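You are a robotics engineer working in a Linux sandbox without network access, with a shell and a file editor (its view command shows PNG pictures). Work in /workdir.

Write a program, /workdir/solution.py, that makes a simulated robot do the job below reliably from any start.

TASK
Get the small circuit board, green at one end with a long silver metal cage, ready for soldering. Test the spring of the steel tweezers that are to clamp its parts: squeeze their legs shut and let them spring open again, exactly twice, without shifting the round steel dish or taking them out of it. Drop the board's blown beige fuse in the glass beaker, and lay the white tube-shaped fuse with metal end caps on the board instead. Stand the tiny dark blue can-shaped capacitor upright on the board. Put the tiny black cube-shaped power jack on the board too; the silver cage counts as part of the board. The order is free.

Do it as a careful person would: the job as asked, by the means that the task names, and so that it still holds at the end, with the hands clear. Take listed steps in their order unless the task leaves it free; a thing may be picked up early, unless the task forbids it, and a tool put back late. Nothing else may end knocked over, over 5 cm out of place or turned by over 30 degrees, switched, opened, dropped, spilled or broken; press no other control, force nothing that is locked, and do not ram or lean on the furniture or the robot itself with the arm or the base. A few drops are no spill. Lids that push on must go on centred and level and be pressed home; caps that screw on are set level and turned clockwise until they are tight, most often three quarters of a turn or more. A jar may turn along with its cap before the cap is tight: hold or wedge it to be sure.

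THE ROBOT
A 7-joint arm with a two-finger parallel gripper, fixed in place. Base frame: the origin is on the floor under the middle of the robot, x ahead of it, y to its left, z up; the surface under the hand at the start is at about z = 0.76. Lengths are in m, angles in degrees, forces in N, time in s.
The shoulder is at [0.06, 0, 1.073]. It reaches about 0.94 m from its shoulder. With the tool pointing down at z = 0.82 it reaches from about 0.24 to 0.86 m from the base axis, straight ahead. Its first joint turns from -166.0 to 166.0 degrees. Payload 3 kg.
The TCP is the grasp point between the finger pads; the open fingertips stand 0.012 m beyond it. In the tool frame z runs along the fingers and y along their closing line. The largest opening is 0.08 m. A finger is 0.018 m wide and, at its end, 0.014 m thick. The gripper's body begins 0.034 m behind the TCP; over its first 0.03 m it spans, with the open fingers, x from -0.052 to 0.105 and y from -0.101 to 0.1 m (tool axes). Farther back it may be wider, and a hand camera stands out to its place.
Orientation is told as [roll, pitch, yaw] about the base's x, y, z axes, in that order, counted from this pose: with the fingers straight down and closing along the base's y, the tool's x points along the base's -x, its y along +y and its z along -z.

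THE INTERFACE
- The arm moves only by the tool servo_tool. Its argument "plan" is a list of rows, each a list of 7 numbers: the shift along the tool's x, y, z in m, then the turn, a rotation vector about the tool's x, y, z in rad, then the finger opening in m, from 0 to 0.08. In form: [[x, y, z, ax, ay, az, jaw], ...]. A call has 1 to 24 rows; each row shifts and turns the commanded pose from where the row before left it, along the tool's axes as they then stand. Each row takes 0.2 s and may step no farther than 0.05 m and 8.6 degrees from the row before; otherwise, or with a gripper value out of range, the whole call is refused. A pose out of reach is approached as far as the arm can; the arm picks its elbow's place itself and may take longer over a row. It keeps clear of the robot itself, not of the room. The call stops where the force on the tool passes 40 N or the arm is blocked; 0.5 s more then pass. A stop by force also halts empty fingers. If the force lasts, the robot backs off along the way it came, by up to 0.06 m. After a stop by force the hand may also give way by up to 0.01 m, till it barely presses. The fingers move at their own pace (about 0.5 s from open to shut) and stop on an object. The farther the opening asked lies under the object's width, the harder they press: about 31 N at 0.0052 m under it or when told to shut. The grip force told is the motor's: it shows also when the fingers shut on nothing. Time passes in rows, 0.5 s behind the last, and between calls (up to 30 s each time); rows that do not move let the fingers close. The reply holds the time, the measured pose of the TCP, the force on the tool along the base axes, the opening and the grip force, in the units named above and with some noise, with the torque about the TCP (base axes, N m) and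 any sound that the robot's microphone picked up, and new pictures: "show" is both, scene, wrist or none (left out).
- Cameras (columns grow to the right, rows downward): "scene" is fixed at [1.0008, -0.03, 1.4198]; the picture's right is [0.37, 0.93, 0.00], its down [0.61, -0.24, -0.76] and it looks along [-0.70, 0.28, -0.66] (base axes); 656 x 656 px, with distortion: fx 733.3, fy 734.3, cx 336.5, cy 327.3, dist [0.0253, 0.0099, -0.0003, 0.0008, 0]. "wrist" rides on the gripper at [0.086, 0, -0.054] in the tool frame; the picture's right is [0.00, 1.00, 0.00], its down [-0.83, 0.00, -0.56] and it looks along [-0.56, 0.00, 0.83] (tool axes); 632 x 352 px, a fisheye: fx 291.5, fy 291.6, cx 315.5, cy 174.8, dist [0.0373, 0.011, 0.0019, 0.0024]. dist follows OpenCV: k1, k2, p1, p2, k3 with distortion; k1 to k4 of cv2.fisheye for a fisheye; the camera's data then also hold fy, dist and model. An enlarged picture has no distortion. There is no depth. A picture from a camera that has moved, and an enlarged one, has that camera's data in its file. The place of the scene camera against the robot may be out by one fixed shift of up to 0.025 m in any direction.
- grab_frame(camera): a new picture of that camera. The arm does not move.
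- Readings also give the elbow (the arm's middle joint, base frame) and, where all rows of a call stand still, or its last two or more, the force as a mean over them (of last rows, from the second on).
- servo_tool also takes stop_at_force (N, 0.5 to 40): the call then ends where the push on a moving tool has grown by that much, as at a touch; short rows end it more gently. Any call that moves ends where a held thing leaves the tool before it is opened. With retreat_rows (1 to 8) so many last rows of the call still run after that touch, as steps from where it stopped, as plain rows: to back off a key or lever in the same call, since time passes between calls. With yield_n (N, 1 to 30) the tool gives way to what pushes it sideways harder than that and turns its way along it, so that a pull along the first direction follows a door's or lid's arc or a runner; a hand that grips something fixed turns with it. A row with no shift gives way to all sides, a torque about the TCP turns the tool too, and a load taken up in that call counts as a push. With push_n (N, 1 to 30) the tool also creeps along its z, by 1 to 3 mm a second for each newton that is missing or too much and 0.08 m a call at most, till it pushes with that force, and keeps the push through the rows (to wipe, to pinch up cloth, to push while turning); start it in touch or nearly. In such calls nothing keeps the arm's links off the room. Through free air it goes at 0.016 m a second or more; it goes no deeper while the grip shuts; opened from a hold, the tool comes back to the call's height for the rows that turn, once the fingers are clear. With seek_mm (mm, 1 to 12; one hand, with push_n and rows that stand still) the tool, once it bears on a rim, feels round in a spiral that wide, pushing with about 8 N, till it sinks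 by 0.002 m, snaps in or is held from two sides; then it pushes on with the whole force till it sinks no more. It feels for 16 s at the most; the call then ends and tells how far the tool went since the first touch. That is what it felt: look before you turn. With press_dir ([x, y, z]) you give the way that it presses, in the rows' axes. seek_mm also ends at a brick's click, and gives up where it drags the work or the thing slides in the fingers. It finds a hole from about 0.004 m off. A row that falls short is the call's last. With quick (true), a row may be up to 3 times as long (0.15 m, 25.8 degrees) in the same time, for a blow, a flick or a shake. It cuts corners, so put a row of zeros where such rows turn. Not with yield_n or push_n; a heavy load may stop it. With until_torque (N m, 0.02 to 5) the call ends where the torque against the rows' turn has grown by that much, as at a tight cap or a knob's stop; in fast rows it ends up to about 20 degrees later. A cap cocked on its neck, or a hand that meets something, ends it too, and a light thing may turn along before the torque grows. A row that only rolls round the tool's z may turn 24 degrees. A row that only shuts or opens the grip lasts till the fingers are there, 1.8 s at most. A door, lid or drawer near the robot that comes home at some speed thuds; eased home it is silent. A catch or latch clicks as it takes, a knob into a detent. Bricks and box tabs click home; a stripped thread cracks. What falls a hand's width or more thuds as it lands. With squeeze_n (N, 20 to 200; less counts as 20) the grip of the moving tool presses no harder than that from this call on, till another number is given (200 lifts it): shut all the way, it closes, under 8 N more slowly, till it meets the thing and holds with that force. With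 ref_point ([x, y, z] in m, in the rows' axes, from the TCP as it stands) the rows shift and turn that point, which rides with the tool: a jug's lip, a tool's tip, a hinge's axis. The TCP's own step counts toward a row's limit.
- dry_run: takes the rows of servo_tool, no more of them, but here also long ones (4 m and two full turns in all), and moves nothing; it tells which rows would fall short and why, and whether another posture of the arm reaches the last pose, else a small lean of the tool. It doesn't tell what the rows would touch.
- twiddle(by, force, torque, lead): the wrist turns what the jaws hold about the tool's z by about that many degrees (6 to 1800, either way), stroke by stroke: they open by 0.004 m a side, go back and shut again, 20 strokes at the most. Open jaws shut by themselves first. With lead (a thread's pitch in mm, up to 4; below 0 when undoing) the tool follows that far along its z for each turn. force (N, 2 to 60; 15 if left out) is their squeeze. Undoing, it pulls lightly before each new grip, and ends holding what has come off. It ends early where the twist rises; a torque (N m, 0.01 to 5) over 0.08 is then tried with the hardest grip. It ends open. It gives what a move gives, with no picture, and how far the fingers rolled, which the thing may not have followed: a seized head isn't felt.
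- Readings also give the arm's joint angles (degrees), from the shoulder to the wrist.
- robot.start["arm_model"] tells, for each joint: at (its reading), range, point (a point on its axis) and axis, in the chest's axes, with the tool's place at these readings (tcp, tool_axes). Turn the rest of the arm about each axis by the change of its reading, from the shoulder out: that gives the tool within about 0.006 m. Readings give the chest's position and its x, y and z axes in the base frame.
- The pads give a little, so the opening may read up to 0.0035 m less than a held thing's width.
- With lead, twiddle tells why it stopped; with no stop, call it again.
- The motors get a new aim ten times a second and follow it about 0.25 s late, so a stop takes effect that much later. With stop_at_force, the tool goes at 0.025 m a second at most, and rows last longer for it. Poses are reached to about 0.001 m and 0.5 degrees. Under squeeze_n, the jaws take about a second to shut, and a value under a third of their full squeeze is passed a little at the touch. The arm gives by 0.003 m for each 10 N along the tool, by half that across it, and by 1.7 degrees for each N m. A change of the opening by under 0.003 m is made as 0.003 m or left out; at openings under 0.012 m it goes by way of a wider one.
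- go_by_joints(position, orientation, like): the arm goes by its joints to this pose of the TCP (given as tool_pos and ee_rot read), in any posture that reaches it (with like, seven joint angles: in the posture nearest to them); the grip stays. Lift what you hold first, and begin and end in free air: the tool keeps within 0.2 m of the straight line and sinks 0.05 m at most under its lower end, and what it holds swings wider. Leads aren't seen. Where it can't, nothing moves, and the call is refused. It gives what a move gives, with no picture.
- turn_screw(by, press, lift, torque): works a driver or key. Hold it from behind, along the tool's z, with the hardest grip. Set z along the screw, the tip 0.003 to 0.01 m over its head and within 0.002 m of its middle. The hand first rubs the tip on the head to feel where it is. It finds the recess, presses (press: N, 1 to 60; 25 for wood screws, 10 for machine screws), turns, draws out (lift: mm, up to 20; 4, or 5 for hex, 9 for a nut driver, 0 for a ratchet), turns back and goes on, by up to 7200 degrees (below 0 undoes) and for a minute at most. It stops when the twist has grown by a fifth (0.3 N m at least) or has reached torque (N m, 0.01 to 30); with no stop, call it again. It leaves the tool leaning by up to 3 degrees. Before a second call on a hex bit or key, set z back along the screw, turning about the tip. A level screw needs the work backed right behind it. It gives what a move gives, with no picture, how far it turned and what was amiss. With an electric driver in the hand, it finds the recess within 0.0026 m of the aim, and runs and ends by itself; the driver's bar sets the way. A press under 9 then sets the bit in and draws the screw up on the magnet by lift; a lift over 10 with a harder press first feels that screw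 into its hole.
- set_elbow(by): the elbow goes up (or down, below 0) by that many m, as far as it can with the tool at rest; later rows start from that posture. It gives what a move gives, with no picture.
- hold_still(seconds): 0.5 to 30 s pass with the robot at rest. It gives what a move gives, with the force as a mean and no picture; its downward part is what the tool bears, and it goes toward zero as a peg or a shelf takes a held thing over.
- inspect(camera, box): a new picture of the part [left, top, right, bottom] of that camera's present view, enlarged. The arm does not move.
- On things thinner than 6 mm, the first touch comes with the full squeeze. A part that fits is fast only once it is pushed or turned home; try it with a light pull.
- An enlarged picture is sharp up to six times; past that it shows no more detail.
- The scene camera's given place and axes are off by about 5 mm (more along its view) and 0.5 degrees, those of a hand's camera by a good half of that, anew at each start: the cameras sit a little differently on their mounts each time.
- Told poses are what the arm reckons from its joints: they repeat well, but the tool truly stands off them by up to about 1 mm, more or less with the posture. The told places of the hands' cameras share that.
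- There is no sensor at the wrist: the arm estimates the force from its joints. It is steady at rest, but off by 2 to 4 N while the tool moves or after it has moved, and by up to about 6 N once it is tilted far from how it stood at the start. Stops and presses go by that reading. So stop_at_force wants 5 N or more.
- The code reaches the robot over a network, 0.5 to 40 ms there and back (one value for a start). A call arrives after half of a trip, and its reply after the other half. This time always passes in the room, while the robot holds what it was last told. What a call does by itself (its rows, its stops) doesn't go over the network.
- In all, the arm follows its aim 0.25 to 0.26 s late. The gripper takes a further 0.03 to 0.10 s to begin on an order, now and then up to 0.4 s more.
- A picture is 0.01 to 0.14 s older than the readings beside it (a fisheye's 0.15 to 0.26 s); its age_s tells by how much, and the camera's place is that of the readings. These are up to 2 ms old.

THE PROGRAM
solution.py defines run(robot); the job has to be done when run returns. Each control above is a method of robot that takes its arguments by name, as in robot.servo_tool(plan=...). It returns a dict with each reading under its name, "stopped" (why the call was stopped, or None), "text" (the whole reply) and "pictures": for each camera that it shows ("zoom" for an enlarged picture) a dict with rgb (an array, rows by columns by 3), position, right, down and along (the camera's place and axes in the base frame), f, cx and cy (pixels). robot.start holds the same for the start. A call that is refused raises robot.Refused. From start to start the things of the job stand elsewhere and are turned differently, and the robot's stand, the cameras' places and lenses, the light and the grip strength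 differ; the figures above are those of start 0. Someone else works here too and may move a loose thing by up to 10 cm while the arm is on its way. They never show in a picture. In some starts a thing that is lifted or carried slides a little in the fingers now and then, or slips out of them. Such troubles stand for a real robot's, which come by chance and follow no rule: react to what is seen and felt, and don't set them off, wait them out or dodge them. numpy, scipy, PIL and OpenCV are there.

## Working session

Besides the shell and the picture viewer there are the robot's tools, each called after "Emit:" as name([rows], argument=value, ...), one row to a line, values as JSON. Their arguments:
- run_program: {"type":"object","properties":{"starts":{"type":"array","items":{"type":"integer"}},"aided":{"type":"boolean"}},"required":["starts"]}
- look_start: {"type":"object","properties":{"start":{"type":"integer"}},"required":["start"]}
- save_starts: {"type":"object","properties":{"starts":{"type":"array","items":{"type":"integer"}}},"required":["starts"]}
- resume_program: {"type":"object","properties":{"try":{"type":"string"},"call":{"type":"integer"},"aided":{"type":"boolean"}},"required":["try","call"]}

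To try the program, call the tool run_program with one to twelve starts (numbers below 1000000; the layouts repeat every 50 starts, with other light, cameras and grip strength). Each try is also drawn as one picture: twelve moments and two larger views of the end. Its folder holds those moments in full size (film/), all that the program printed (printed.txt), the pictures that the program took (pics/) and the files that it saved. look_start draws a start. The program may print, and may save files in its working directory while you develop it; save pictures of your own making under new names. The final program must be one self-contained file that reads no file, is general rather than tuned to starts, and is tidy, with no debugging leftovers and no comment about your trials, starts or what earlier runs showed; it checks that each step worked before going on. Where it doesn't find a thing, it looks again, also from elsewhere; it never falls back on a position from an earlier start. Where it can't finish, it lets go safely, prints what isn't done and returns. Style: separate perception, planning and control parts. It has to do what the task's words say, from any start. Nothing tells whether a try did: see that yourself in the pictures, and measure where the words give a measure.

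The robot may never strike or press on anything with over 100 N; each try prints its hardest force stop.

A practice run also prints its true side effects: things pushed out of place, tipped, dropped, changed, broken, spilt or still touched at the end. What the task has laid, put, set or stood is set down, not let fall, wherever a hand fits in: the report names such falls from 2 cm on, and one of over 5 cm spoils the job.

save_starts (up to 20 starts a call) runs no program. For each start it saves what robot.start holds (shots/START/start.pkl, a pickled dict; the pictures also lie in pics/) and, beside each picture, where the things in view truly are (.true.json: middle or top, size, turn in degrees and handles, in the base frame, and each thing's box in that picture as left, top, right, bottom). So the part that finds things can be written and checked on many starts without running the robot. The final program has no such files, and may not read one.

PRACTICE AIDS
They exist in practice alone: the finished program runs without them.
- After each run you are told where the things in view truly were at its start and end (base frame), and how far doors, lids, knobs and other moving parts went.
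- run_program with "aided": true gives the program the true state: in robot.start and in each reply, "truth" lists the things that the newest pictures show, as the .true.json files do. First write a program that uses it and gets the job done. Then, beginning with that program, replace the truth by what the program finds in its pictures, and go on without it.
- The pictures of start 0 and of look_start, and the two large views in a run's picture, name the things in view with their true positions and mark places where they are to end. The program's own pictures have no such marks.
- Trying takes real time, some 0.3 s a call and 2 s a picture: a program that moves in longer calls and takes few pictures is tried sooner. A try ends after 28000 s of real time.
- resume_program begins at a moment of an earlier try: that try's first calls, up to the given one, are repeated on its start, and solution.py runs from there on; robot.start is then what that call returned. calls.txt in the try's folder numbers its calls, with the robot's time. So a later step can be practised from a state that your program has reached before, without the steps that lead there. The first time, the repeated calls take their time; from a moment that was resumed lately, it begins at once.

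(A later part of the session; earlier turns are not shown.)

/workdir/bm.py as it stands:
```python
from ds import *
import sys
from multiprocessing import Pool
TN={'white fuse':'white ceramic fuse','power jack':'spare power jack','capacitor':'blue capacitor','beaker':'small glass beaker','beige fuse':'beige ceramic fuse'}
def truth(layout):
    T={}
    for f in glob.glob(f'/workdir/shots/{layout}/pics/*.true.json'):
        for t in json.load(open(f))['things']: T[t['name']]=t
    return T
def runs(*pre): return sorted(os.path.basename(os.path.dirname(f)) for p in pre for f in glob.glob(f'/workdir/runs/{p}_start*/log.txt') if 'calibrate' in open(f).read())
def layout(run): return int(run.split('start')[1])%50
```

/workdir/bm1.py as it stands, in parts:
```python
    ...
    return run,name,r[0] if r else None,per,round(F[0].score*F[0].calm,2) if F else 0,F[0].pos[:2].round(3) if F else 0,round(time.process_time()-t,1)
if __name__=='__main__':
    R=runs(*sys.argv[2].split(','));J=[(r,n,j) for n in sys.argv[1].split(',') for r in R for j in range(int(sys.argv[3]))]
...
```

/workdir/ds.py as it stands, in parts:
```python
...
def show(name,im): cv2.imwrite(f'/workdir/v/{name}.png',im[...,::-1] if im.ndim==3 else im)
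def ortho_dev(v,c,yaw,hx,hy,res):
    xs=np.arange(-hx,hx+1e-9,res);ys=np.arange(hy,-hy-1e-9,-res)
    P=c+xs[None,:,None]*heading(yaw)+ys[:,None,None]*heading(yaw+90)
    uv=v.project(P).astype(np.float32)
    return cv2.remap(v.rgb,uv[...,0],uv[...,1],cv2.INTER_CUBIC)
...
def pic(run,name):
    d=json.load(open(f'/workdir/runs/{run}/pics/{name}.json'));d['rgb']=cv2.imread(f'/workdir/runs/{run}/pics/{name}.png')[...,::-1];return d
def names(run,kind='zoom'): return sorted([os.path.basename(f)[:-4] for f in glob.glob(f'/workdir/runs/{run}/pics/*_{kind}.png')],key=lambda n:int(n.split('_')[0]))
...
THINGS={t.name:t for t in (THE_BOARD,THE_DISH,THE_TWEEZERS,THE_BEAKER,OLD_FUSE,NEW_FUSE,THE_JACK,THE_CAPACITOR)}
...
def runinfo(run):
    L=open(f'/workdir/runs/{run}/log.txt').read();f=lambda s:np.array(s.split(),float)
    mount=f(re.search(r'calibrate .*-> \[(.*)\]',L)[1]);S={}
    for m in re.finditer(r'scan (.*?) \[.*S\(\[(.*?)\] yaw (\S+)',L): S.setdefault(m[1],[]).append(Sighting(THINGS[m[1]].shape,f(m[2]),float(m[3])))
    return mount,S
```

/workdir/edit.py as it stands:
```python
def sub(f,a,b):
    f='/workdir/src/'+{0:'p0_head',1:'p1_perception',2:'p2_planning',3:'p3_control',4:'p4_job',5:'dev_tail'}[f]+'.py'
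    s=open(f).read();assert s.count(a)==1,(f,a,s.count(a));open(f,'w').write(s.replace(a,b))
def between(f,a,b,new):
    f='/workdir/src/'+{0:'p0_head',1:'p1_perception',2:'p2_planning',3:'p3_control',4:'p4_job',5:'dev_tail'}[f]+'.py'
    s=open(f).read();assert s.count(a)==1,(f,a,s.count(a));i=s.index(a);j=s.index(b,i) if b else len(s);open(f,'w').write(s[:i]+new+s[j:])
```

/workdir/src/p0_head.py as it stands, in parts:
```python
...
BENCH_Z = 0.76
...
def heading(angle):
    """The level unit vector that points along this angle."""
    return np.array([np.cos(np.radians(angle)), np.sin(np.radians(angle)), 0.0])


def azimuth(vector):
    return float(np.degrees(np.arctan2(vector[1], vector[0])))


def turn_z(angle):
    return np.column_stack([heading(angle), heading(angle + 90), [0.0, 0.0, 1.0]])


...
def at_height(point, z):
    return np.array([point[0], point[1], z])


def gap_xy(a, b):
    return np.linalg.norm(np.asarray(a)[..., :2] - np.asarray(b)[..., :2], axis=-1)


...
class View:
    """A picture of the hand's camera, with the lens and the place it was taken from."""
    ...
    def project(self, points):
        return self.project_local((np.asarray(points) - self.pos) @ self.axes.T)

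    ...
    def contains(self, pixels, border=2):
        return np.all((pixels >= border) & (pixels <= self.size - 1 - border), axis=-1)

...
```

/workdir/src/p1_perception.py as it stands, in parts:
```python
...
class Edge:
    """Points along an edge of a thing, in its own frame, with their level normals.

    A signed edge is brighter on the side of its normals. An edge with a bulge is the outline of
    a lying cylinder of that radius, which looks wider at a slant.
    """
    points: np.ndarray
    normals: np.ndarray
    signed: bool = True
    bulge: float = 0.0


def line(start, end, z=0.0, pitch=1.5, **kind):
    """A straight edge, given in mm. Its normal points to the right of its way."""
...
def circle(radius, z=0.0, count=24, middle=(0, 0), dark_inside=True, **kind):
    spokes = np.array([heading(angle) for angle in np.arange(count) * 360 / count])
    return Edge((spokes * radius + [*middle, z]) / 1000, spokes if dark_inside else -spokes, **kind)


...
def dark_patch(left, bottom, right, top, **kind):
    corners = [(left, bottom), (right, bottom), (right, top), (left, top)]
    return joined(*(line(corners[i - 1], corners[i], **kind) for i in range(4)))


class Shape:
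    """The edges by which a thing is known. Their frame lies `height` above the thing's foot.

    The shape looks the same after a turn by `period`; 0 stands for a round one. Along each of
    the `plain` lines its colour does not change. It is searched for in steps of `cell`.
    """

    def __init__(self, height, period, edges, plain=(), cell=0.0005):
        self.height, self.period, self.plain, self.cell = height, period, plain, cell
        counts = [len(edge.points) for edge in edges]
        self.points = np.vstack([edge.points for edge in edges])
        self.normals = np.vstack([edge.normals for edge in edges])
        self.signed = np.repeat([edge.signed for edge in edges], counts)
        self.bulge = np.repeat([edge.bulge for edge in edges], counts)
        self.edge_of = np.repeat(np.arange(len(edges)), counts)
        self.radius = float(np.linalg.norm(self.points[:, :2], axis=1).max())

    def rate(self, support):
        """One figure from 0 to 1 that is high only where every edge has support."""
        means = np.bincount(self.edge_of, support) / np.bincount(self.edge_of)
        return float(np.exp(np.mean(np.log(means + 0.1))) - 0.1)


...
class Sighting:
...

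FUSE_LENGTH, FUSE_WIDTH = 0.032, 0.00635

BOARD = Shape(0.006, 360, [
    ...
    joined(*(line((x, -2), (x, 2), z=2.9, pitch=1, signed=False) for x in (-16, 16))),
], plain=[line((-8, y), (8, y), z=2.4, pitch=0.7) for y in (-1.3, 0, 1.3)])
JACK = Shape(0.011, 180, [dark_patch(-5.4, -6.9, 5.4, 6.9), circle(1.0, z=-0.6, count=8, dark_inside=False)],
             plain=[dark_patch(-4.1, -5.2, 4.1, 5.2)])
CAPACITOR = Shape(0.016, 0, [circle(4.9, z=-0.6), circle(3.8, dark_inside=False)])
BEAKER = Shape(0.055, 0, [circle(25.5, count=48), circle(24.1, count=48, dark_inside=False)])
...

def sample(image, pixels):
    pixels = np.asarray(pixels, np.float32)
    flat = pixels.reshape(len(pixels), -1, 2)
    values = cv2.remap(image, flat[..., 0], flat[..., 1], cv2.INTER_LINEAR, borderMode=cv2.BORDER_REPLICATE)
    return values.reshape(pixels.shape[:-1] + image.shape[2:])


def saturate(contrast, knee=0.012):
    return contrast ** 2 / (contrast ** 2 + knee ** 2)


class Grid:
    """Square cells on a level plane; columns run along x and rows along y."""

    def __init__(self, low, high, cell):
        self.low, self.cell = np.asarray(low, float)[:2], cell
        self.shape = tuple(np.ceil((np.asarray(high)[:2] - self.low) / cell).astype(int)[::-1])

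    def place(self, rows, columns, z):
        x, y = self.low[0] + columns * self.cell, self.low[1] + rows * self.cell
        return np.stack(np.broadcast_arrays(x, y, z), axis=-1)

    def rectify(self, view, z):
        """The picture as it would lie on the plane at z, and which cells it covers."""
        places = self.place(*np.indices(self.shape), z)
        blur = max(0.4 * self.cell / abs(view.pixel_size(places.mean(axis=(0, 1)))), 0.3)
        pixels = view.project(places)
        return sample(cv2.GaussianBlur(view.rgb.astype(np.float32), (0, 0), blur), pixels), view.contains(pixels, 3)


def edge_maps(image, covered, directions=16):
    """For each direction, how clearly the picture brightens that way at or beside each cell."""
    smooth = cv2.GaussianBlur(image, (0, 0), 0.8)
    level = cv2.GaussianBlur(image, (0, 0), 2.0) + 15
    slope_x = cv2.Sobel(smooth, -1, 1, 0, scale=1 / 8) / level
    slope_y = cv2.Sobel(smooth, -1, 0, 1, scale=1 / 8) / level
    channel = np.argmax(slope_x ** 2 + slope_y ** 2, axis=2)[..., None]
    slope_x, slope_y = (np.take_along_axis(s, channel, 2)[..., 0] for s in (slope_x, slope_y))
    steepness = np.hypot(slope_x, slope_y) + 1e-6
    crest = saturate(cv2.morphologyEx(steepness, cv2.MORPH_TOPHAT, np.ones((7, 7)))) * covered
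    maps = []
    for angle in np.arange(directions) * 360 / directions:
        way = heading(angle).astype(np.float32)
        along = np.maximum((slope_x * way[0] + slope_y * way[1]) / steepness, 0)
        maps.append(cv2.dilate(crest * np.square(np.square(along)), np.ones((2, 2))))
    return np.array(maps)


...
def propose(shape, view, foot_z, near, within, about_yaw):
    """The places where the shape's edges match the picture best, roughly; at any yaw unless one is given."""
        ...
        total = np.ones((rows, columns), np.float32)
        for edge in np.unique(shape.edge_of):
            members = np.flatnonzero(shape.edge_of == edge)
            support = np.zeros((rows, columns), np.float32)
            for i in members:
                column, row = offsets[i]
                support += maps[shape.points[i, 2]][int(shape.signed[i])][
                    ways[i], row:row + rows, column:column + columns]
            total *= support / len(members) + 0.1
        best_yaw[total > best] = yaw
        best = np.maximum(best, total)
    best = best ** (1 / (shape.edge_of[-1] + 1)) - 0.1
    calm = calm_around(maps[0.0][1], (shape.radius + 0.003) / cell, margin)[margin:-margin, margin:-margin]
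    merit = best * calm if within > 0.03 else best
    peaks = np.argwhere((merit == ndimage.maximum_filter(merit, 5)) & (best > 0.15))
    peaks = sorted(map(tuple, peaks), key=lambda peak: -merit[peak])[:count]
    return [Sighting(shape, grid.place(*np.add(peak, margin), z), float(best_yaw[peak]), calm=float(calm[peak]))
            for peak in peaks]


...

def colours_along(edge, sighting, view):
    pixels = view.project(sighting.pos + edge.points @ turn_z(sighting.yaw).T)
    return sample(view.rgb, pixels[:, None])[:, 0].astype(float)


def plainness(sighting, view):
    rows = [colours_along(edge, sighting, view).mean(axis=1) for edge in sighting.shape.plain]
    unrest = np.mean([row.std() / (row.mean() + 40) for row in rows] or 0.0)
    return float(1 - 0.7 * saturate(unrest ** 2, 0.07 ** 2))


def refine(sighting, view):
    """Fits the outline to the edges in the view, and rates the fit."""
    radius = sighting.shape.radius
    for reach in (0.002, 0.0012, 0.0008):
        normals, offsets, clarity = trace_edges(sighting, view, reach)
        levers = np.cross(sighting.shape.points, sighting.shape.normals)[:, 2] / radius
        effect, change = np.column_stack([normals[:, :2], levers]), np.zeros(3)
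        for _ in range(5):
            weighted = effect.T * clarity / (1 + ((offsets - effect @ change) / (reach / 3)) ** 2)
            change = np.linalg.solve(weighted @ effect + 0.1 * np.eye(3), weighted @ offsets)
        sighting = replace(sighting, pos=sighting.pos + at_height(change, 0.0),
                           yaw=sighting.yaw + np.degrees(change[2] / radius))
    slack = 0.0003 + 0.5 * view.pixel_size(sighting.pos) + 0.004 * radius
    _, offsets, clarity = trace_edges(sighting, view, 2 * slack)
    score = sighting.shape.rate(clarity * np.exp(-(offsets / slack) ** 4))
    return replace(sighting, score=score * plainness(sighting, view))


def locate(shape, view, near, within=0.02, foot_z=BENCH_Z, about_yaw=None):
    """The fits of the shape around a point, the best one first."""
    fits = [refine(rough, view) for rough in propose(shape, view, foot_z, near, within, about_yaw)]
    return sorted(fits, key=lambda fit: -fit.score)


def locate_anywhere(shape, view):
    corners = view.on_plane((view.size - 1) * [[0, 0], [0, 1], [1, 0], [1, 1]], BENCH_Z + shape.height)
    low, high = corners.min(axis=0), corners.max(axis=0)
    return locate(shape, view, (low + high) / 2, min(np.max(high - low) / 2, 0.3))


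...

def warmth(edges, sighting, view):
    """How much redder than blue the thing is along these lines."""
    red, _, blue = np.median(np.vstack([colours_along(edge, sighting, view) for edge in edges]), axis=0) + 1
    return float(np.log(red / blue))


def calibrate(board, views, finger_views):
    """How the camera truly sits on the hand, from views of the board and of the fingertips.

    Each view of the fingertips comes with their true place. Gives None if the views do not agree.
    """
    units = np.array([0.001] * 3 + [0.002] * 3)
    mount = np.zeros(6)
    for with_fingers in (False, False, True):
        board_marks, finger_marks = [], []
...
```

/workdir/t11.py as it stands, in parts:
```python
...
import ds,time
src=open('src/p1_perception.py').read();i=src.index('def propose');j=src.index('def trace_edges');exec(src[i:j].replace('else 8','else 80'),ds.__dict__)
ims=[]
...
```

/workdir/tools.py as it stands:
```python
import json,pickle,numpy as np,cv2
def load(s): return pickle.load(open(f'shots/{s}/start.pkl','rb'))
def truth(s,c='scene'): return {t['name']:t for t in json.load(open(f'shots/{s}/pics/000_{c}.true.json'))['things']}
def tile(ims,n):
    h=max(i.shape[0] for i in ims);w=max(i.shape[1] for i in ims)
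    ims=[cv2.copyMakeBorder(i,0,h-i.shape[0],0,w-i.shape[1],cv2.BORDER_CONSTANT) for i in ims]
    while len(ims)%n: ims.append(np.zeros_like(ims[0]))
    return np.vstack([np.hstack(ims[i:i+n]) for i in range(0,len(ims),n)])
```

```bash
cd /workdir; cat > bm2.py <<'E'
from bm import *
cv2.setNumThreads(1)
def one(a):
    run,name=a;mount,S=runinfo(run);th=THINGS[name];c=np.array(truth(layout(run))[TN[name]]['centre']);b=np.array(truth(layout(run))[TN['beige fuse']]['centre'])
    out=[]
    for n in names(run)[:9]:
        v=View(pic(run,n),mount)
        fits=[f for f in locate_anywhere(th.shape,v) if .28<np.hypot(*f.pos[:2])<.97 and gap_xy(f.pos,b)>.02 and gap_xy(f.pos,c)>.02]
        out+=[(run,n,False,f.pos,f.yaw,f.score,f.calm) for f in sorted(fits,key=lambda f:-f.score*f.calm)[:10]]
        p=at_height(c,BENCH_Z+th.shape.height)
        if v.contains(v.project(p),15):
            y=truth(layout(run))[TN[name]]['yaw'];f=max([refine(Sighting(th.shape,p,y+d),v) for d in ((0,90) if name=='power jack' else (0,))],key=lambda f:f.score)
            L=[x for x in locate(th.shape,v,p,.012) if gap_xy(x.pos,p)<.012]
            out.append((run,n,True,f.pos,f.yaw,f.score,L[0].calm if L else 0))
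    return out
if __name__=='__main__':
    for n in sys.argv[1].split(','):
        with Pool(2) as p: O=sum(p.map(one,[(r,n) for r in runs('009','011','014')],1),[])
        pickle.dump(O,open(f'/workdir/v/c_{n[:3]}.pkl','wb'))
E
python bm2.py "white fuse,capacitor"; cat > bm3.py <<'E'
from bm import *
def load(name):
    O=pickle.load(open(f'/workdir/v/c_{name[:3]}.pkl','rb'));M={};V={};out=[]
    for run,n,t,p,y,s,c in O:
        if run not in M: M[run]=runinfo(run)[0]
        if (run,n) not in V: V[run,n]=View(pic(run,n),M[run])
        out.append((run,t,Sighting(THINGS[name].shape,p,y,s,c),V[run,n]))
    return out
def crop(v,x,half=.024,size=120,txt=None):
    im=ortho_dev(v,x.pos,x.yaw,half,half,2*half/size)[:size,:size].copy();cv2.putText(im,txt or '%.2f %.2f'%(x.score,x.calm),(2,11),0,.4,(255,255,0),1);return im
if __name__=='__main__':
    D=load(sys.argv[1]);T=sorted([d for d in D if d[1]],key=lambda d:d[2].score);F=sorted([d for d in D if not d[1]],key=lambda d:-d[2].score*d[2].calm)
    print(len(T),len(F));show('a',tile([crop(d[3],d[2]) for d in T[:24]+T[-12:]+F[:48]],12))
E
python bm3.py "white fuse"
```

```text
33 1794
```

View /workdir/v/a.png

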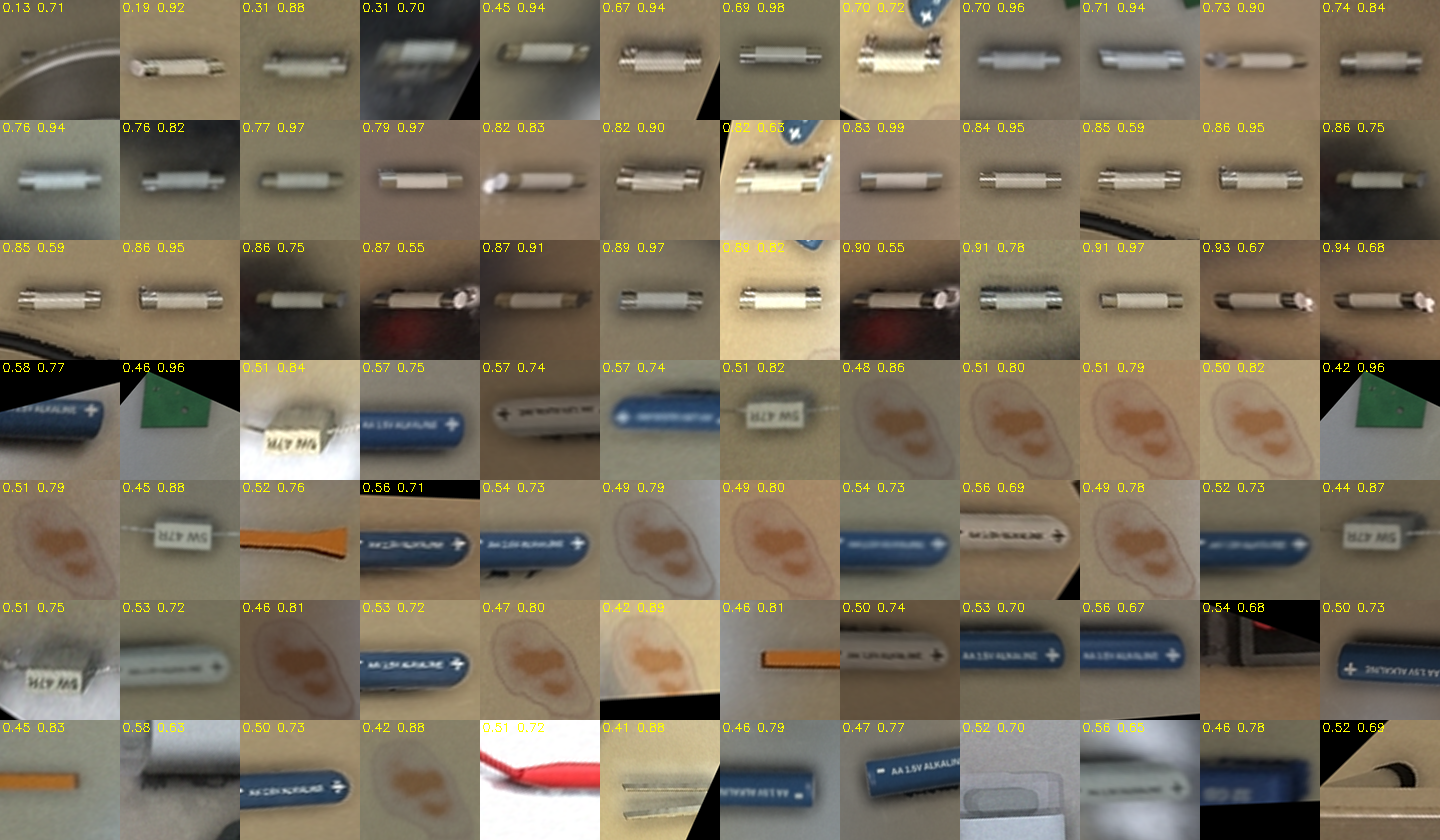

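```bash
cd /workdir; cat > bm4.py <<'E'
from bm3 import *
import ds
cv2.setNumThreads(1)
def variant(knee,thin,hat):
    def edge_maps(image, covered, directions=16):
        smooth = cv2.GaussianBlur(image, (0, 0), 0.8)
        level = cv2.GaussianBlur(image, (0, 0), 2.0) + 15
        slope_x = cv2.Sobel(smooth, -1, 1, 0, scale=1 / 8) / level
        slope_y = cv2.Sobel(smooth, -1, 0, 1, scale=1 / 8) / level
        channel = np.argmax(slope_x ** 2 + slope_y ** 2, axis=2)[..., None]
        slope_x, slope_y = (np.take_along_axis(s, channel, 2)[..., 0] for s in (slope_x, slope_y))
        steepness = np.hypot(slope_x, slope_y) + 1e-6
        crest = saturate(cv2.morphologyEx(steepness, cv2.MORPH_TOPHAT, np.ones((hat, hat))),knee) * covered
        if thin==1:
            crest*=cv2.Canny(np.int16(1e4*slope_x),np.int16(1e4*slope_y),1,1,L2gradient=True)>0
        maps = []
        for angle in np.arange(directions) * 360 / directions:
            way = heading(angle).astype(np.float32)
            along = np.maximum((slope_x * way[0] + slope_y * way[1]) / steepness, 0)
            m=crest * np.square(np.square(along))
            if thin==2:
                m=saturate(cv2.morphologyEx(steepness*along**2, cv2.MORPH_TOPHAT, np.ones((hat, hat))),knee)*covered
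            m=cv2.dilate(m, np.ones((2, 2)))
            if thin==1: m=np.maximum(m,0.6*cv2.dilate(m,np.ones((3,3))))
            maps.append(m)
        return np.array(maps)
    return edge_maps
D=[d for d in load(sys.argv[1]) if d[1] and d[2].score>.4]
def one(var):
    ds.edge_maps=variant(*var);rng=np.random.default_rng(0);R=[]
    for run,t,x,v in D:
        for j in range(4):
            P=propose(x.shape,v,BENCH_Z,x.pos+np.r_[rng.uniform(-.003,.003,2),0],.031,None)[:4]
            s=[refine(p,v).score/x.score for p in P]
            R.append([s[0],max(s)])
    R=np.array(R);return var,(R>.85).mean(0).round(2)
with Pool(2) as p:
    for r in p.map(one,[(.012,0,7),(.03,0,7),(.012,1,7),(.03,1,7),(.012,2,7),(.03,2,7),(.012,0,3),(.012,2,5)],1): print(r)
E
time python bm4.py "white fuse"
```

```text
((0.012, 0, 7), array([0.79, 0.86]))
((0.03, 0, 7), array([0.91, 0.94]))
((0.012, 1, 7), array([0.97, 0.98]))
((0.03, 1, 7), array([0.99, 0.99]))
((0.012, 2, 7), array([0.7 , 0.73]))
((0.03, 2, 7), array([0.94, 0.94]))
((0.012, 0, 3), array([0.96, 0.97]))
((0.012, 2, 5), array([0.82, 0.85]))
real	0m24.654s
user	0m45.486s
sys	0m0.514s
```

```bash
cd /workdir; python bm3.py capacitor; python bm4.py capacitor | head -4
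```

```text
42 1800
((0.012, 0, 7), array([1., 1.]))
((0.03, 0, 7), array([1., 1.]))
((0.012, 1, 7), array([1., 1.]))
((0.03, 1, 7), array([1., 1.]))
```

View /workdir/v/a.png

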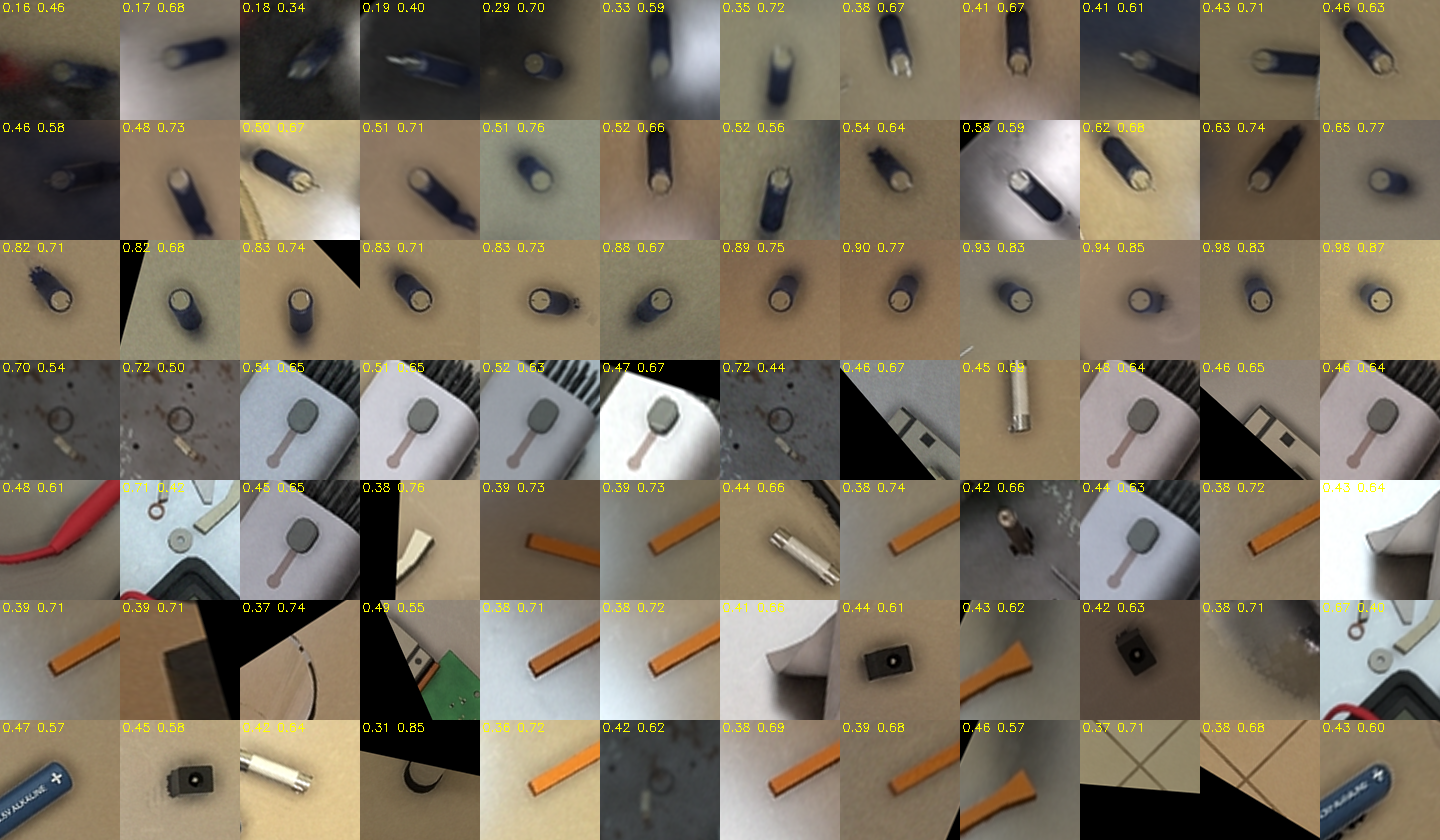

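```bash
cd /workdir; cat > bm5.py <<'E'
from bm3 import *
import matplotlib;matplotlib.use('Agg');import matplotlib.pyplot as plt
def cols(P,v): return sample(v.rgb,v.project(P)[:,None])[:,0].astype(float)
def capf(x,v):
    a=azimuth(v.pos-x.pos)
    side=np.median(cols(np.array([x.pos+.0048*heading(a+d)-up(z) for d in (-30,0,30) for z in np.arange(.003,.0131,.002)]),v),0)
    top=np.median(cols(np.array([x.pos+r*heading(d) for d in range(0,360,45) for r in (.0012,.0026)]),v),0)
    s=np.log(side+5);t=np.log(top+5)
    return s[2]-s[0],s[2]-s[1],(s[2]-s[0])-(t[2]-t[0]),t.mean()-s.mean()
def fusef(x,v):
    ys=np.arange(-5,5.1,.5)*1e-3;P=x.pos+np.arange(-8,8.1,2)[None,:,None]*1e-3*heading(x.yaw)+ys[:,None,None]*heading(x.yaw+90)+up(1)*np.sqrt(np.maximum(.0028**2-ys**2,0))[:,None,None]
    C=np.median(sample(v.rgb,v.project(P)).astype(float),1);g=np.log(C.mean(1)+15);body=np.median(g[abs(ys)<.0016]);c=np.log(np.median(C[abs(ys)<.0016],0)+5)
    return body-max(g[ys<-.0024].min(),g[ys>.0024].min()),body-max(g[ys<-.0034].mean(),g[ys>.0034].mean()),c[0]-c[2],c[1]-(c[0]+c[2])/2
if __name__=='__main__':
  fig,ax=plt.subplots(2,4,figsize=(15,7))
  for row,(name,f) in enumerate((('capacitor',capf),('white fuse',fusef))):
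    D=load(name);A=np.array([[d[1],d[2].score,*f(d[2],d[3])] for d in D])
    for i in range(4):
        for t,c,s in ((0,'r',3),(1,'b',14)): m=A[:,0]==t;ax[row,i].scatter(A[m,2+i],A[m,1],s,c)
        ax[row,i].grid()
  plt.tight_layout();plt.savefig('/workdir/v/a.png',dpi=90)
E
python bm5.py
```

```text
Traceback (most recent call last):
  File "/workdir/bm5.py", line 2, in <module>
    import matplotlib;matplotlib.use('Agg');import matplotlib.pyplot as plt
    ^^^^^^^^^^^^^^^^^
ModuleNotFoundError: No module named 'matplotlib'
```

View /workdir/v/a.png

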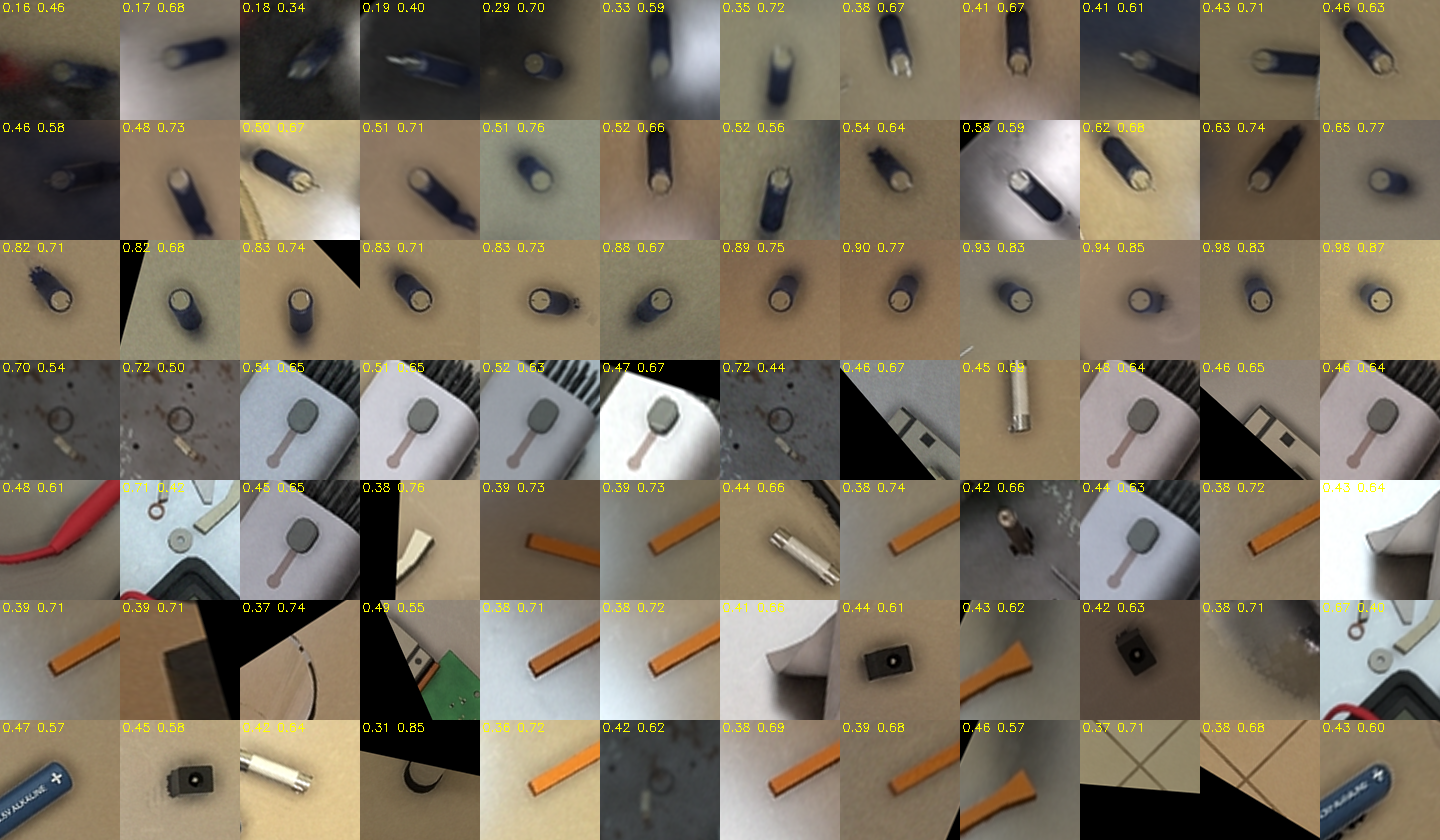

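```bash
cd /workdir; python - <<'E'
s=open('bm5.py').read().replace("import matplotlib;matplotlib.use('Agg');import matplotlib.pyplot as plt\n","")
s=s[:s.index("if __name__")]+'''if __name__=='__main__':
  np.set_printoptions(precision=2,suppress=True,linewidth=150)
  for name,f in (('capacitor',capf),('white fuse',fusef)):
    D=load(name);A=np.array([[d[1],d[2].score,*f(d[2],d[3])] for d in D if d[1] or d[2].score>.33])
    for i in range(4):
        print(name,i,'true',np.sort(A[A[:,0]==1,2+i])[[0,1,2,3,4,6,16,-3,-2,-1]],'false',np.percentile(A[A[:,0]==0,2+i],[10,25,50,75,90,97,99]))
'''
open('bm5.py','w').write(s)
E
python bm5.py
```

```text
capacitor 0 true [-0.04 -0.02  0.02  0.05  0.08  0.11  0.19  0.47  0.47  0.5 ] false [-0.47 -0.4  -0.31 -0.16  0.01  0.15  0.5 ]
capacitor 1 true [-0.03 -0.02  0.1   0.11  0.11  0.12  0.18  0.34  0.35  0.39] false [-0.32 -0.27 -0.22 -0.12 -0.    0.1   0.23]
capacitor 2 true [0.12 0.16 0.26 0.3  0.32 0.35 0.47 0.66 0.66 0.71] false [-0.08 -0.02  0.    0.02  0.11  1.    1.17]
capacitor 3 true [0.15 0.47 0.48 0.57 0.6  0.68 0.85 1.27 1.28 1.47] false [-0.29 -0.04  0.    0.06  0.28  0.65  0.94]
white fuse 0 true [-0.09 -0.02  0.01  0.06  0.12  0.32  0.49  0.92  0.96  0.99] false [-0.15 -0.07 -0.01  0.1   0.28  0.54  0.69]
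white fuse 1 true [-0.13 -0.04 -0.04 -0.01  0.01  0.17  0.45  0.83  0.88  0.89] false [-0.5  -0.26 -0.1  -0.    0.17  0.37  0.47]
white fuse 2 true [-0.06 -0.03 -0.02 -0.01 -0.01  0.06  0.14  0.24  0.25  0.26] false [-0.47 -0.1   0.1   0.28  0.51  1.28  1.46]
white fuse 3 true [-0.   -0.    0.    0.    0.    0.01  0.02  0.05  0.06  0.06] false [-0.02  0.01  0.03  0.05  0.16  0.53  0.57]
```

```bash
cd /workdir; cat > bm6.py <<'E'
# collect true close-up sightings: for each logged sighting, the pictures of the calls just before it
from bm import *
cv2.setNumThreads(1)
def picmap(run):
    C=[l.split() for l in open(f'/workdir/runs/{run}/calls.txt')];N=names(run);ins=[int(c[0]) for c in C if len(c)>3 and c[3]=='inspect']
    assert len(N)==len(ins),(run,len(N),len(ins));return dict(zip(ins,N))
def closeups(run):
    L=open(f'/workdir/runs/{run}/log.txt').read().split('\n');pm=picmap(run);K=np.array(sorted(pm));f=lambda s:np.array(s.split(),float);out=[];buf=[]
    for i,l in enumerate(L):
        m=re.match(r'(\d+) scan (.*?) \[.*S\(\[(.*?)\] yaw (\S+) sc ([\d.]+)',l)
        if m: out+=[(run,'scan',m[2],pm[k],f(m[3]),float(m[4])) for k in K[K<=int(m[1])][-4:]]
        m=re.match(r'(\d+) is_in_place (.*?) -> True',l)
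        if m:
            r=re.search(r'S\(\[(.*?)\] yaw (\S+)',L[i-1]);out+=[(run,'check',m[2],pm[k],f(r[1]),float(r[2])) for k in K[K<=int(m[1])][-2:]]
        m=re.match(r'\s+follow S\(\[(.*?)\] yaw (\S+)',l)
        if m: buf.append((f(m[1]),float(m[2])))
        m=re.match(r'(\d+) approach (.*?) \. ->',l)
        if m:
            n=3 if m[2] in('board','beaker') else 2
            out+=[(run,'glance%d'%j,m[2],pm[k],*b) for j,(k,b) in enumerate(zip(K[K<=int(m[1])][-n:],buf[-n:]))];buf=[]
    return out
def load_close(*things):
    for run in runs('011','014'):
        mount=runinfo(run)[0]
        for r,kind,name,n,p,y in closeups(run):
            if name in things and not(name=='board' and int(n.split('_')[0])<45): yield run,kind,name,Sighting(THINGS[name].shape,p,y),View(pic(run,n),mount)
if __name__=='__main__':
    from bm5 import *
    import collections;np.set_printoptions(precision=2,suppress=True,linewidth=170);F=collections.defaultdict(list)
    for run,kind,name,x,v in load_close('capacitor','white fuse','beige fuse'):
        x=refine(x,v);F[name,kind[:5]].append([x.score,*(capf if name=='capacitor' else fusef)(x,v)])
    for k,A in F.items():
        A=np.array(A);print(k,len(A))
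        for i in range(5 if k[0]=='capacitor' else 3): print('   ',i,np.sort(A[:,i])[[0,1,2,3,4,5,len(A)//2,-1]])
E
python bm6.py
```

```text
('beige fuse', 'scan') 72
    0 [0.65 0.68 0.68 0.68 0.68 0.68 0.76 0.91]
    1 [0.37 0.38 0.38 0.39 0.39 0.4  0.5  0.57]
    2 [0.33 0.34 0.34 0.35 0.35 0.35 0.42 0.45]
('beige fuse', 'glanc') 36
    0 [0.72 0.73 0.73 0.74 0.76 0.76 0.79 0.86]
    1 [0.31 0.33 0.33 0.33 0.33 0.34 0.38 0.45]
    2 [0.27 0.28 0.28 0.29 0.29 0.29 0.32 0.38]
('white fuse', 'scan') 84
    0 [0.56 0.56 0.57 0.59 0.62 0.63 0.81 0.94]
    1 [0.   0.01 0.03 0.03 0.03 0.04 0.3  0.83]
    2 [-0.05 -0.03 -0.03 -0.02 -0.01 -0.01  0.28  0.52]
('white fuse', 'glanc') 38
    0 [0.22 0.59 0.62 0.64 0.67 0.67 0.87 0.95]
    1 [-0.04  0.06  0.14  0.16  0.16  0.17  0.31  0.96]
    2 [-0.11 -0.08  0.05  0.11  0.11  0.12  0.25  0.63]
('capacitor', 'scan') 108
    0 [0.61 0.61 0.62 0.62 0.62 0.63 0.92 0.99]
    1 [-0.1  -0.1  -0.09 -0.08 -0.08 -0.08  0.07  0.4 ]
    2 [-0.09 -0.09 -0.08 -0.08 -0.08 -0.08  0.1   0.27]
    3 [-0.02 -0.01 -0.01 -0.01 -0.01  0.    0.44  0.59]
    4 [-0.09 -0.09 -0.09 -0.09 -0.08 -0.08  0.69  1.19]
('capacitor', 'glanc') 34
    0 [0.49 0.6  0.76 0.76 0.77 0.77 0.83 0.9 ]
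    1 [-0.04  0.01  0.09  0.1   0.11  0.11  0.25  0.5 ]
    2 [-0.02  0.1   0.11  0.13  0.13  0.13  0.21  0.34]
    3 [0.38 0.41 0.42 0.5  0.5  0.5  0.56 0.71]
    4 [0.06 0.12 0.76 0.8  0.8  0.84 0.97 1.29]
('beige fuse', 'check') 38
    0 [0.73 0.76 0.76 0.77 0.77 0.78 0.87 0.94]
    1 [-0.01  0.02  0.08  0.13  0.13  0.14  0.23  0.35]
    2 [-0.04  0.    0.08  0.12  0.12  0.12  0.22  0.34]
('white fuse', 'check') 38
    0 [0.75 0.76 0.76 0.77 0.77 0.77 0.83 0.9 ]
    1 [0.51 0.54 0.55 0.56 0.56 0.57 0.61 0.7 ]
    2 [0.49 0.5  0.51 0.51 0.51 0.52 0.54 0.59]
('capacitor', 'check') 32
    0 [0.84 0.85 0.87 0.94 0.94 0.94 0.98 1.  ]
    1 [-0.26 -0.22 -0.2  -0.19 -0.15 -0.14 -0.02  0.18]
    2 [-0.13 -0.12 -0.12 -0.11 -0.1  -0.06  0.01  0.12]
    3 [0.01 0.01 0.04 0.05 0.06 0.06 0.16 0.39]
    4 [0.19 0.19 0.2  0.2  0.21 0.21 0.35 0.45]
```

```bash
cd /workdir; python - <<'E'
from edit import *
sub(1,'''    a lying cylinder of that radius, which looks wider at a slant.
    """
    points: np.ndarray
    normals: np.ndarray
    signed: bool = True
    bulge: float = 0.0
''','''    a lying cylinder of that radius, which looks wider at a slant. An edge that does not show on
    every ground has a low weight.
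    """
    points: np.ndarray
    normals: np.ndarray
    signed: bool = True
    bulge: float = 0.0
    weight: float = 1.0
''')
between(1,'''    The shape looks the same after a turn by''','''        counts = [len''','''    The shape looks the same after a turn by `period`; 0 stands for a round one. It is searched for
    in steps of `cell`. Each of its `tests` rates the colours of a fit from 0 to 1.
    """

    def __init__(self, height, period, edges, tests=(), cell=0.0005):
        self.height, self.period, self.tests, self.cell = height, period, tests, cell
        self.weights = np.array([edge.weight for edge in edges]) / sum(edge.weight for edge in edges)
''')
sub(1,"return float(np.exp(np.mean(np.log(means + 0.1))) - 0.1)","return float(np.prod((means + 0.1) ** self.weights) - 0.1)")
sub(1,'''FUSE_LENGTH, FUSE_WIDTH = 0.032, 0.00635
''','''def sample(image, pixels):
    pixels = np.asarray(pixels, np.float32)
    flat = pixels.reshape(len(pixels), -1, 2)
    values = cv2.remap(image, flat[..., 0], flat[..., 1], cv2.INTER_LINEAR, borderMode=cv2.BORDER_REPLICATE)
    return values.reshape(pixels.shape[:-1] + image.shape[2:])


def saturate(contrast, knee=0.012):
    return contrast ** 2 / (contrast ** 2 + knee ** 2)


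def colours_along(edge, sighting, view):
    pixels = view.project(sighting.pos + edge.points @ turn_z(sighting.yaw).T)
    return sample(view.rgb, pixels[:, None])[:, 0].astype(float)


def tone(edges, sighting, view):
    """How bright the thing is along these lines, and how much redder than blue, as logarithms."""
    colour = np.log(np.median(np.vstack([colours_along(edge, sighting, view) for edge in edges]), axis=0) + 2)
    return np.array([colour.mean(), colour[0] - colour[2]])


def plain_along(edges):
    """The test that the colour does not change along each of these lines."""
    def test(sighting, view):
        rows = [colours_along(edge, sighting, view).mean(axis=1) for edge in edges]
        unrest = np.mean([row.std() / (row.mean() + 40) for row in rows])
        return 1 - 0.7 * saturate(unrest ** 2, 0.07 ** 2)
    return test


def has_blue_sleeve(sighting, view):
    """The test that the side toward the camera is darker and bluer than the top."""
    facing = replace(sighting, yaw=azimuth(view.pos - sighting.pos))
    top = tone([circle(2.0, count=12)], facing, view)
    side = tone([line((4.3, -2), (4.3, 2), z=z) for z in range(-13, -2, 2)], facing, view)
    darker, bluer = np.maximum(top - side, 0)
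    return 1 - 0.8 * (1 - saturate(darker, 0.1) * saturate(bluer, 0.06))


FUSE_LENGTH, FUSE_WIDTH = 0.032, 0.00635
FUSE_BODY = [line((-8, y), (8, y), z=2.4, pitch=0.7) for y in (-1.3, 0, 1.3)]
FUSE_FLANKS = [line((-8, y), (8, y)) for y in (-5, 5)]
''')
sub(1,"], plain=[line((-8, y), (8, y), z=2.4, pitch=0.7) for y in (-1.3, 0, 1.3)])","], [plain_along(FUSE_BODY)])")
sub(1,"plain=[dark_patch(-4.1, -5.2, 4.1, 5.2)])","[plain_along([dark_patch(-4.1, -5.2, 4.1, 5.2)])])")
sub(1,"[circle(4.9, z=-0.6), circle(3.8, dark_inside=False)])","[circle(4.9, z=-0.6, weight=0.25), circle(3.8, dark_inside=False)], [has_blue_sleeve])")
s=open('src/p1_perception.py').read()
i=s.rindex('def sample(image');j=s.index('class Grid:');s=s[:i]+s[j:]
i=s.rindex('def colours_along');j=s.index('def refine(');s=s[:i]+s[j:]
i=s.index('def warmth(');j=s.index('def calibrate(');s=s[:i]+s[j:]
open('src/p1_perception.py','w').write(s)
sub(1,"score=score * plainness(sighting, view))","score=score * np.prod([test(sighting, view) for test in sighting.shape.tests]))")
sub(1,'''    crest = saturate(cv2.morphologyEx(steepness, cv2.MORPH_TOPHAT, np.ones((7, 7)))) * covered
''','''    crest = saturate(cv2.morphologyEx(steepness, cv2.MORPH_TOPHAT, np.ones((7, 7))), 0.02) * covered
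    crest *= cv2.Canny(np.int16(1e4 * slope_x), np.int16(1e4 * slope_y), 1, 1, L2gradient=True) > 0
''')
sub(1,'''        maps.append(cv2.dilate(crest * np.square(np.square(along)), np.ones((2, 2))))
''','''        beside = cv2.dilate(crest * np.square(np.square(along)), np.ones((2, 2)))
        maps.append(np.maximum(beside, 0.6 * cv2.dilate(beside, np.ones((3, 3)))))
''')
sub(1,"total *= support / len(members) + 0.1","total *= (support / len(members) + 0.1) ** np.float32(shape.weights[edge])")
sub(1,"    best = best ** (1 / (shape.edge_of[-1] + 1)) - 0.1\n","    best -= 0.1\n")
E
time python bm1.py "white fuse,capacitor" 009,011,014 1
```

```text
white fuse n 20 ranks [5] true med 0.775 false med 0.455 margin [-0.06  0.03  0.2   0.22  0.22  0.24  0.27  0.28] cpu 11.0
    014_start58 5 [np.float64(0.39), np.float64(0.31)] 0.45 [0.805 0.237]
    014_start66 0 [np.float64(0.48)] 0.45 [0.45  0.702]
    014_start62 0 [np.float64(0.66), np.float64(0.37)] 0.46 [-0.104  0.754]
    014_start64 0 [np.float64(0.71), np.float64(0.28)] 0.49 [0.48  0.582]
    014_start68 0 [np.float64(0.7), np.float64(0.7)] 0.48 [0.568 0.497]
capacitor n 20 ranks [] true med 0.755 false med 0.29 margin [0.11 0.15 0.27 0.32 0.34 0.39 0.4  0.44] cpu 7.3
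    014_start62 0 [np.float64(0.4), np.float64(0.29)] 0.29 [0.728 0.231]
    014_start67 0 [np.float64(0.57), np.float64(0.25)] 0.42 [0.648 0.648]
    011_start2 0 [np.float64(0.65)] 0.38 [0.432 0.848]
    014_start64 0 [np.float64(0.58)] 0.26 [-0.13   0.894]
    014_start59 0 [np.float64(0.75), np.float64(0.51)] 0.41 [0.682 0.684]
real	3m9.373s
user	5m24.275s
sys	0m44.255s
```

```bash
cd /workdir; grep -v "^   follow" runs/014_start67/log.txt | cut -c1-220 | sed -n '/scan capacitor/,$p' | head -22; grep -E "plan_plac|lower_onto" runs/014_start67/log.txt | cut -c1-150|sed -n 4,9p; python - <<'E'
from bm6 import *
run='014_start67';pm=picmap(run);K=[k for k in pm if 236<=k<=275];print(K)
show('a',tile([cv2.resize(pic(run,pm[k])['rgb'],(480,480)) for k in K[:6]],3))
E
```

```text
224 scan capacitor [0.1769 0.6631 0.776 ] 0 -> None
236 scan capacitor [0.6557 0.3751 0.776 ] 0 -> S([0.6553 0.3748 0.776 ] yaw 0.0 sc 0.91)
236 plan_grasps capacitor . -> [M([0.6553 0.3748 0.7798] yaw 55 lean 25 open 0.0240 cost 4.42 0), M([0.6553 0.3748 0.7798] yaw 50 lean 25 open 0.0240 cost 5.08 0)]
238 set_jaws 0.0240 -> 0.0243
243 approach capacitor . -> M([0.6558 0.375  0.7798] yaw 55 lean 25 open 0.0240 cost 4.42 0)
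244 lower_onto P([0.6558 0.375  0.7798] 55 25) -> -0.0001
245 set_jaws 0.0000 -> 0.0089
246 pick_up capacitor -> None
246 plan_placings H(capacitor [-0.      0.     -0.0197]) . -> [M([0.3097 0.4217 0.7857] yaw -45 lean 25 open 0.0200 cost 1.89 ), M([0.3125 0.4189 0.7857] yaw -45 lean 25 open 0.0200 cost 1.91 )]
254 approach board . -> M([0.3094 0.4219 0.7857] yaw -45 lean 25 open 0.0200 cost 1.89 )
255 servo_tool !! stopped in row 6: the force on the tool changed by as much as was asked; the commanded pose now lies on the row's line, as far along as the tool got [0.3103, 0.4224, 0.791] 0.0089 []
255 lower_onto P([0.3094 0.4219 0.7827] -45 25) -> 0.0083
257 set_jaws 0.0200 -> 0.0199
260 servo_tool !! None [0.2753, 0.4293, 0.9835] 0.0199 ["out of reach, approached as far as the arm can: row 7 (row 7: the arm would meet the robot's body; short by 0.009 m and 5.0 degrees)"]
264 servo_tool !! None [0.2746, 0.4288, 0.9832] 0.0199 ["out of reach, approached as far as the arm can: row 3 (row 3: the arm would meet the robot's body; short by 0.013 m and 6.0 degrees)"]
268 servo_tool !! None [0.2746, 0.4289, 0.9832] 0.0199 ["out of reach, approached as far as the arm can: row 3 (row 3: the arm would meet the robot's body; short by 0.01 m and 6.0 degrees)"]
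272 servo_tool !! None [0.2746, 0.4289, 0.9832] 0.0199 ["out of reach, approached as far as the arm can: row 3 (row 3: the arm would meet the robot's body; short by 0.013 m and 6.0 degrees)"]
275 scan RAISED ValueError('attempt to get argmax of an empty sequence')
168 lower_onto P([0.5645 0.3909 0.773 ] -12 0) -> 0.0002
170 plan_placings H(white fuse [ 0.      0.     -0.0132]) . -> [M([0.2965 0.436  0.7792] yaw 120 lean 0 open 0.0163 cost 0.65 ), M([0.2965 0.436  0.77
179 lower_onto P([0.2963 0.4352 0.7762] 120 0) -> 0.0024
204 lower_onto P([0.3485 0.1123 0.775 ] 28 0) -> 0.0001
206 plan_placings H(power jack [-0.      0.     -0.0154]) . -> [M([0.2765 0.455  0.7814] yaw 135 lean -0 open 0.0210 cost 0.38 ), M([0.2765 0.455  0.7
215 lower_onto P([0.2765 0.455  0.7784] 135 -0) -> 0.0033
[240, 242, 250, 252, 254, 262, 266, 270, 274]
```

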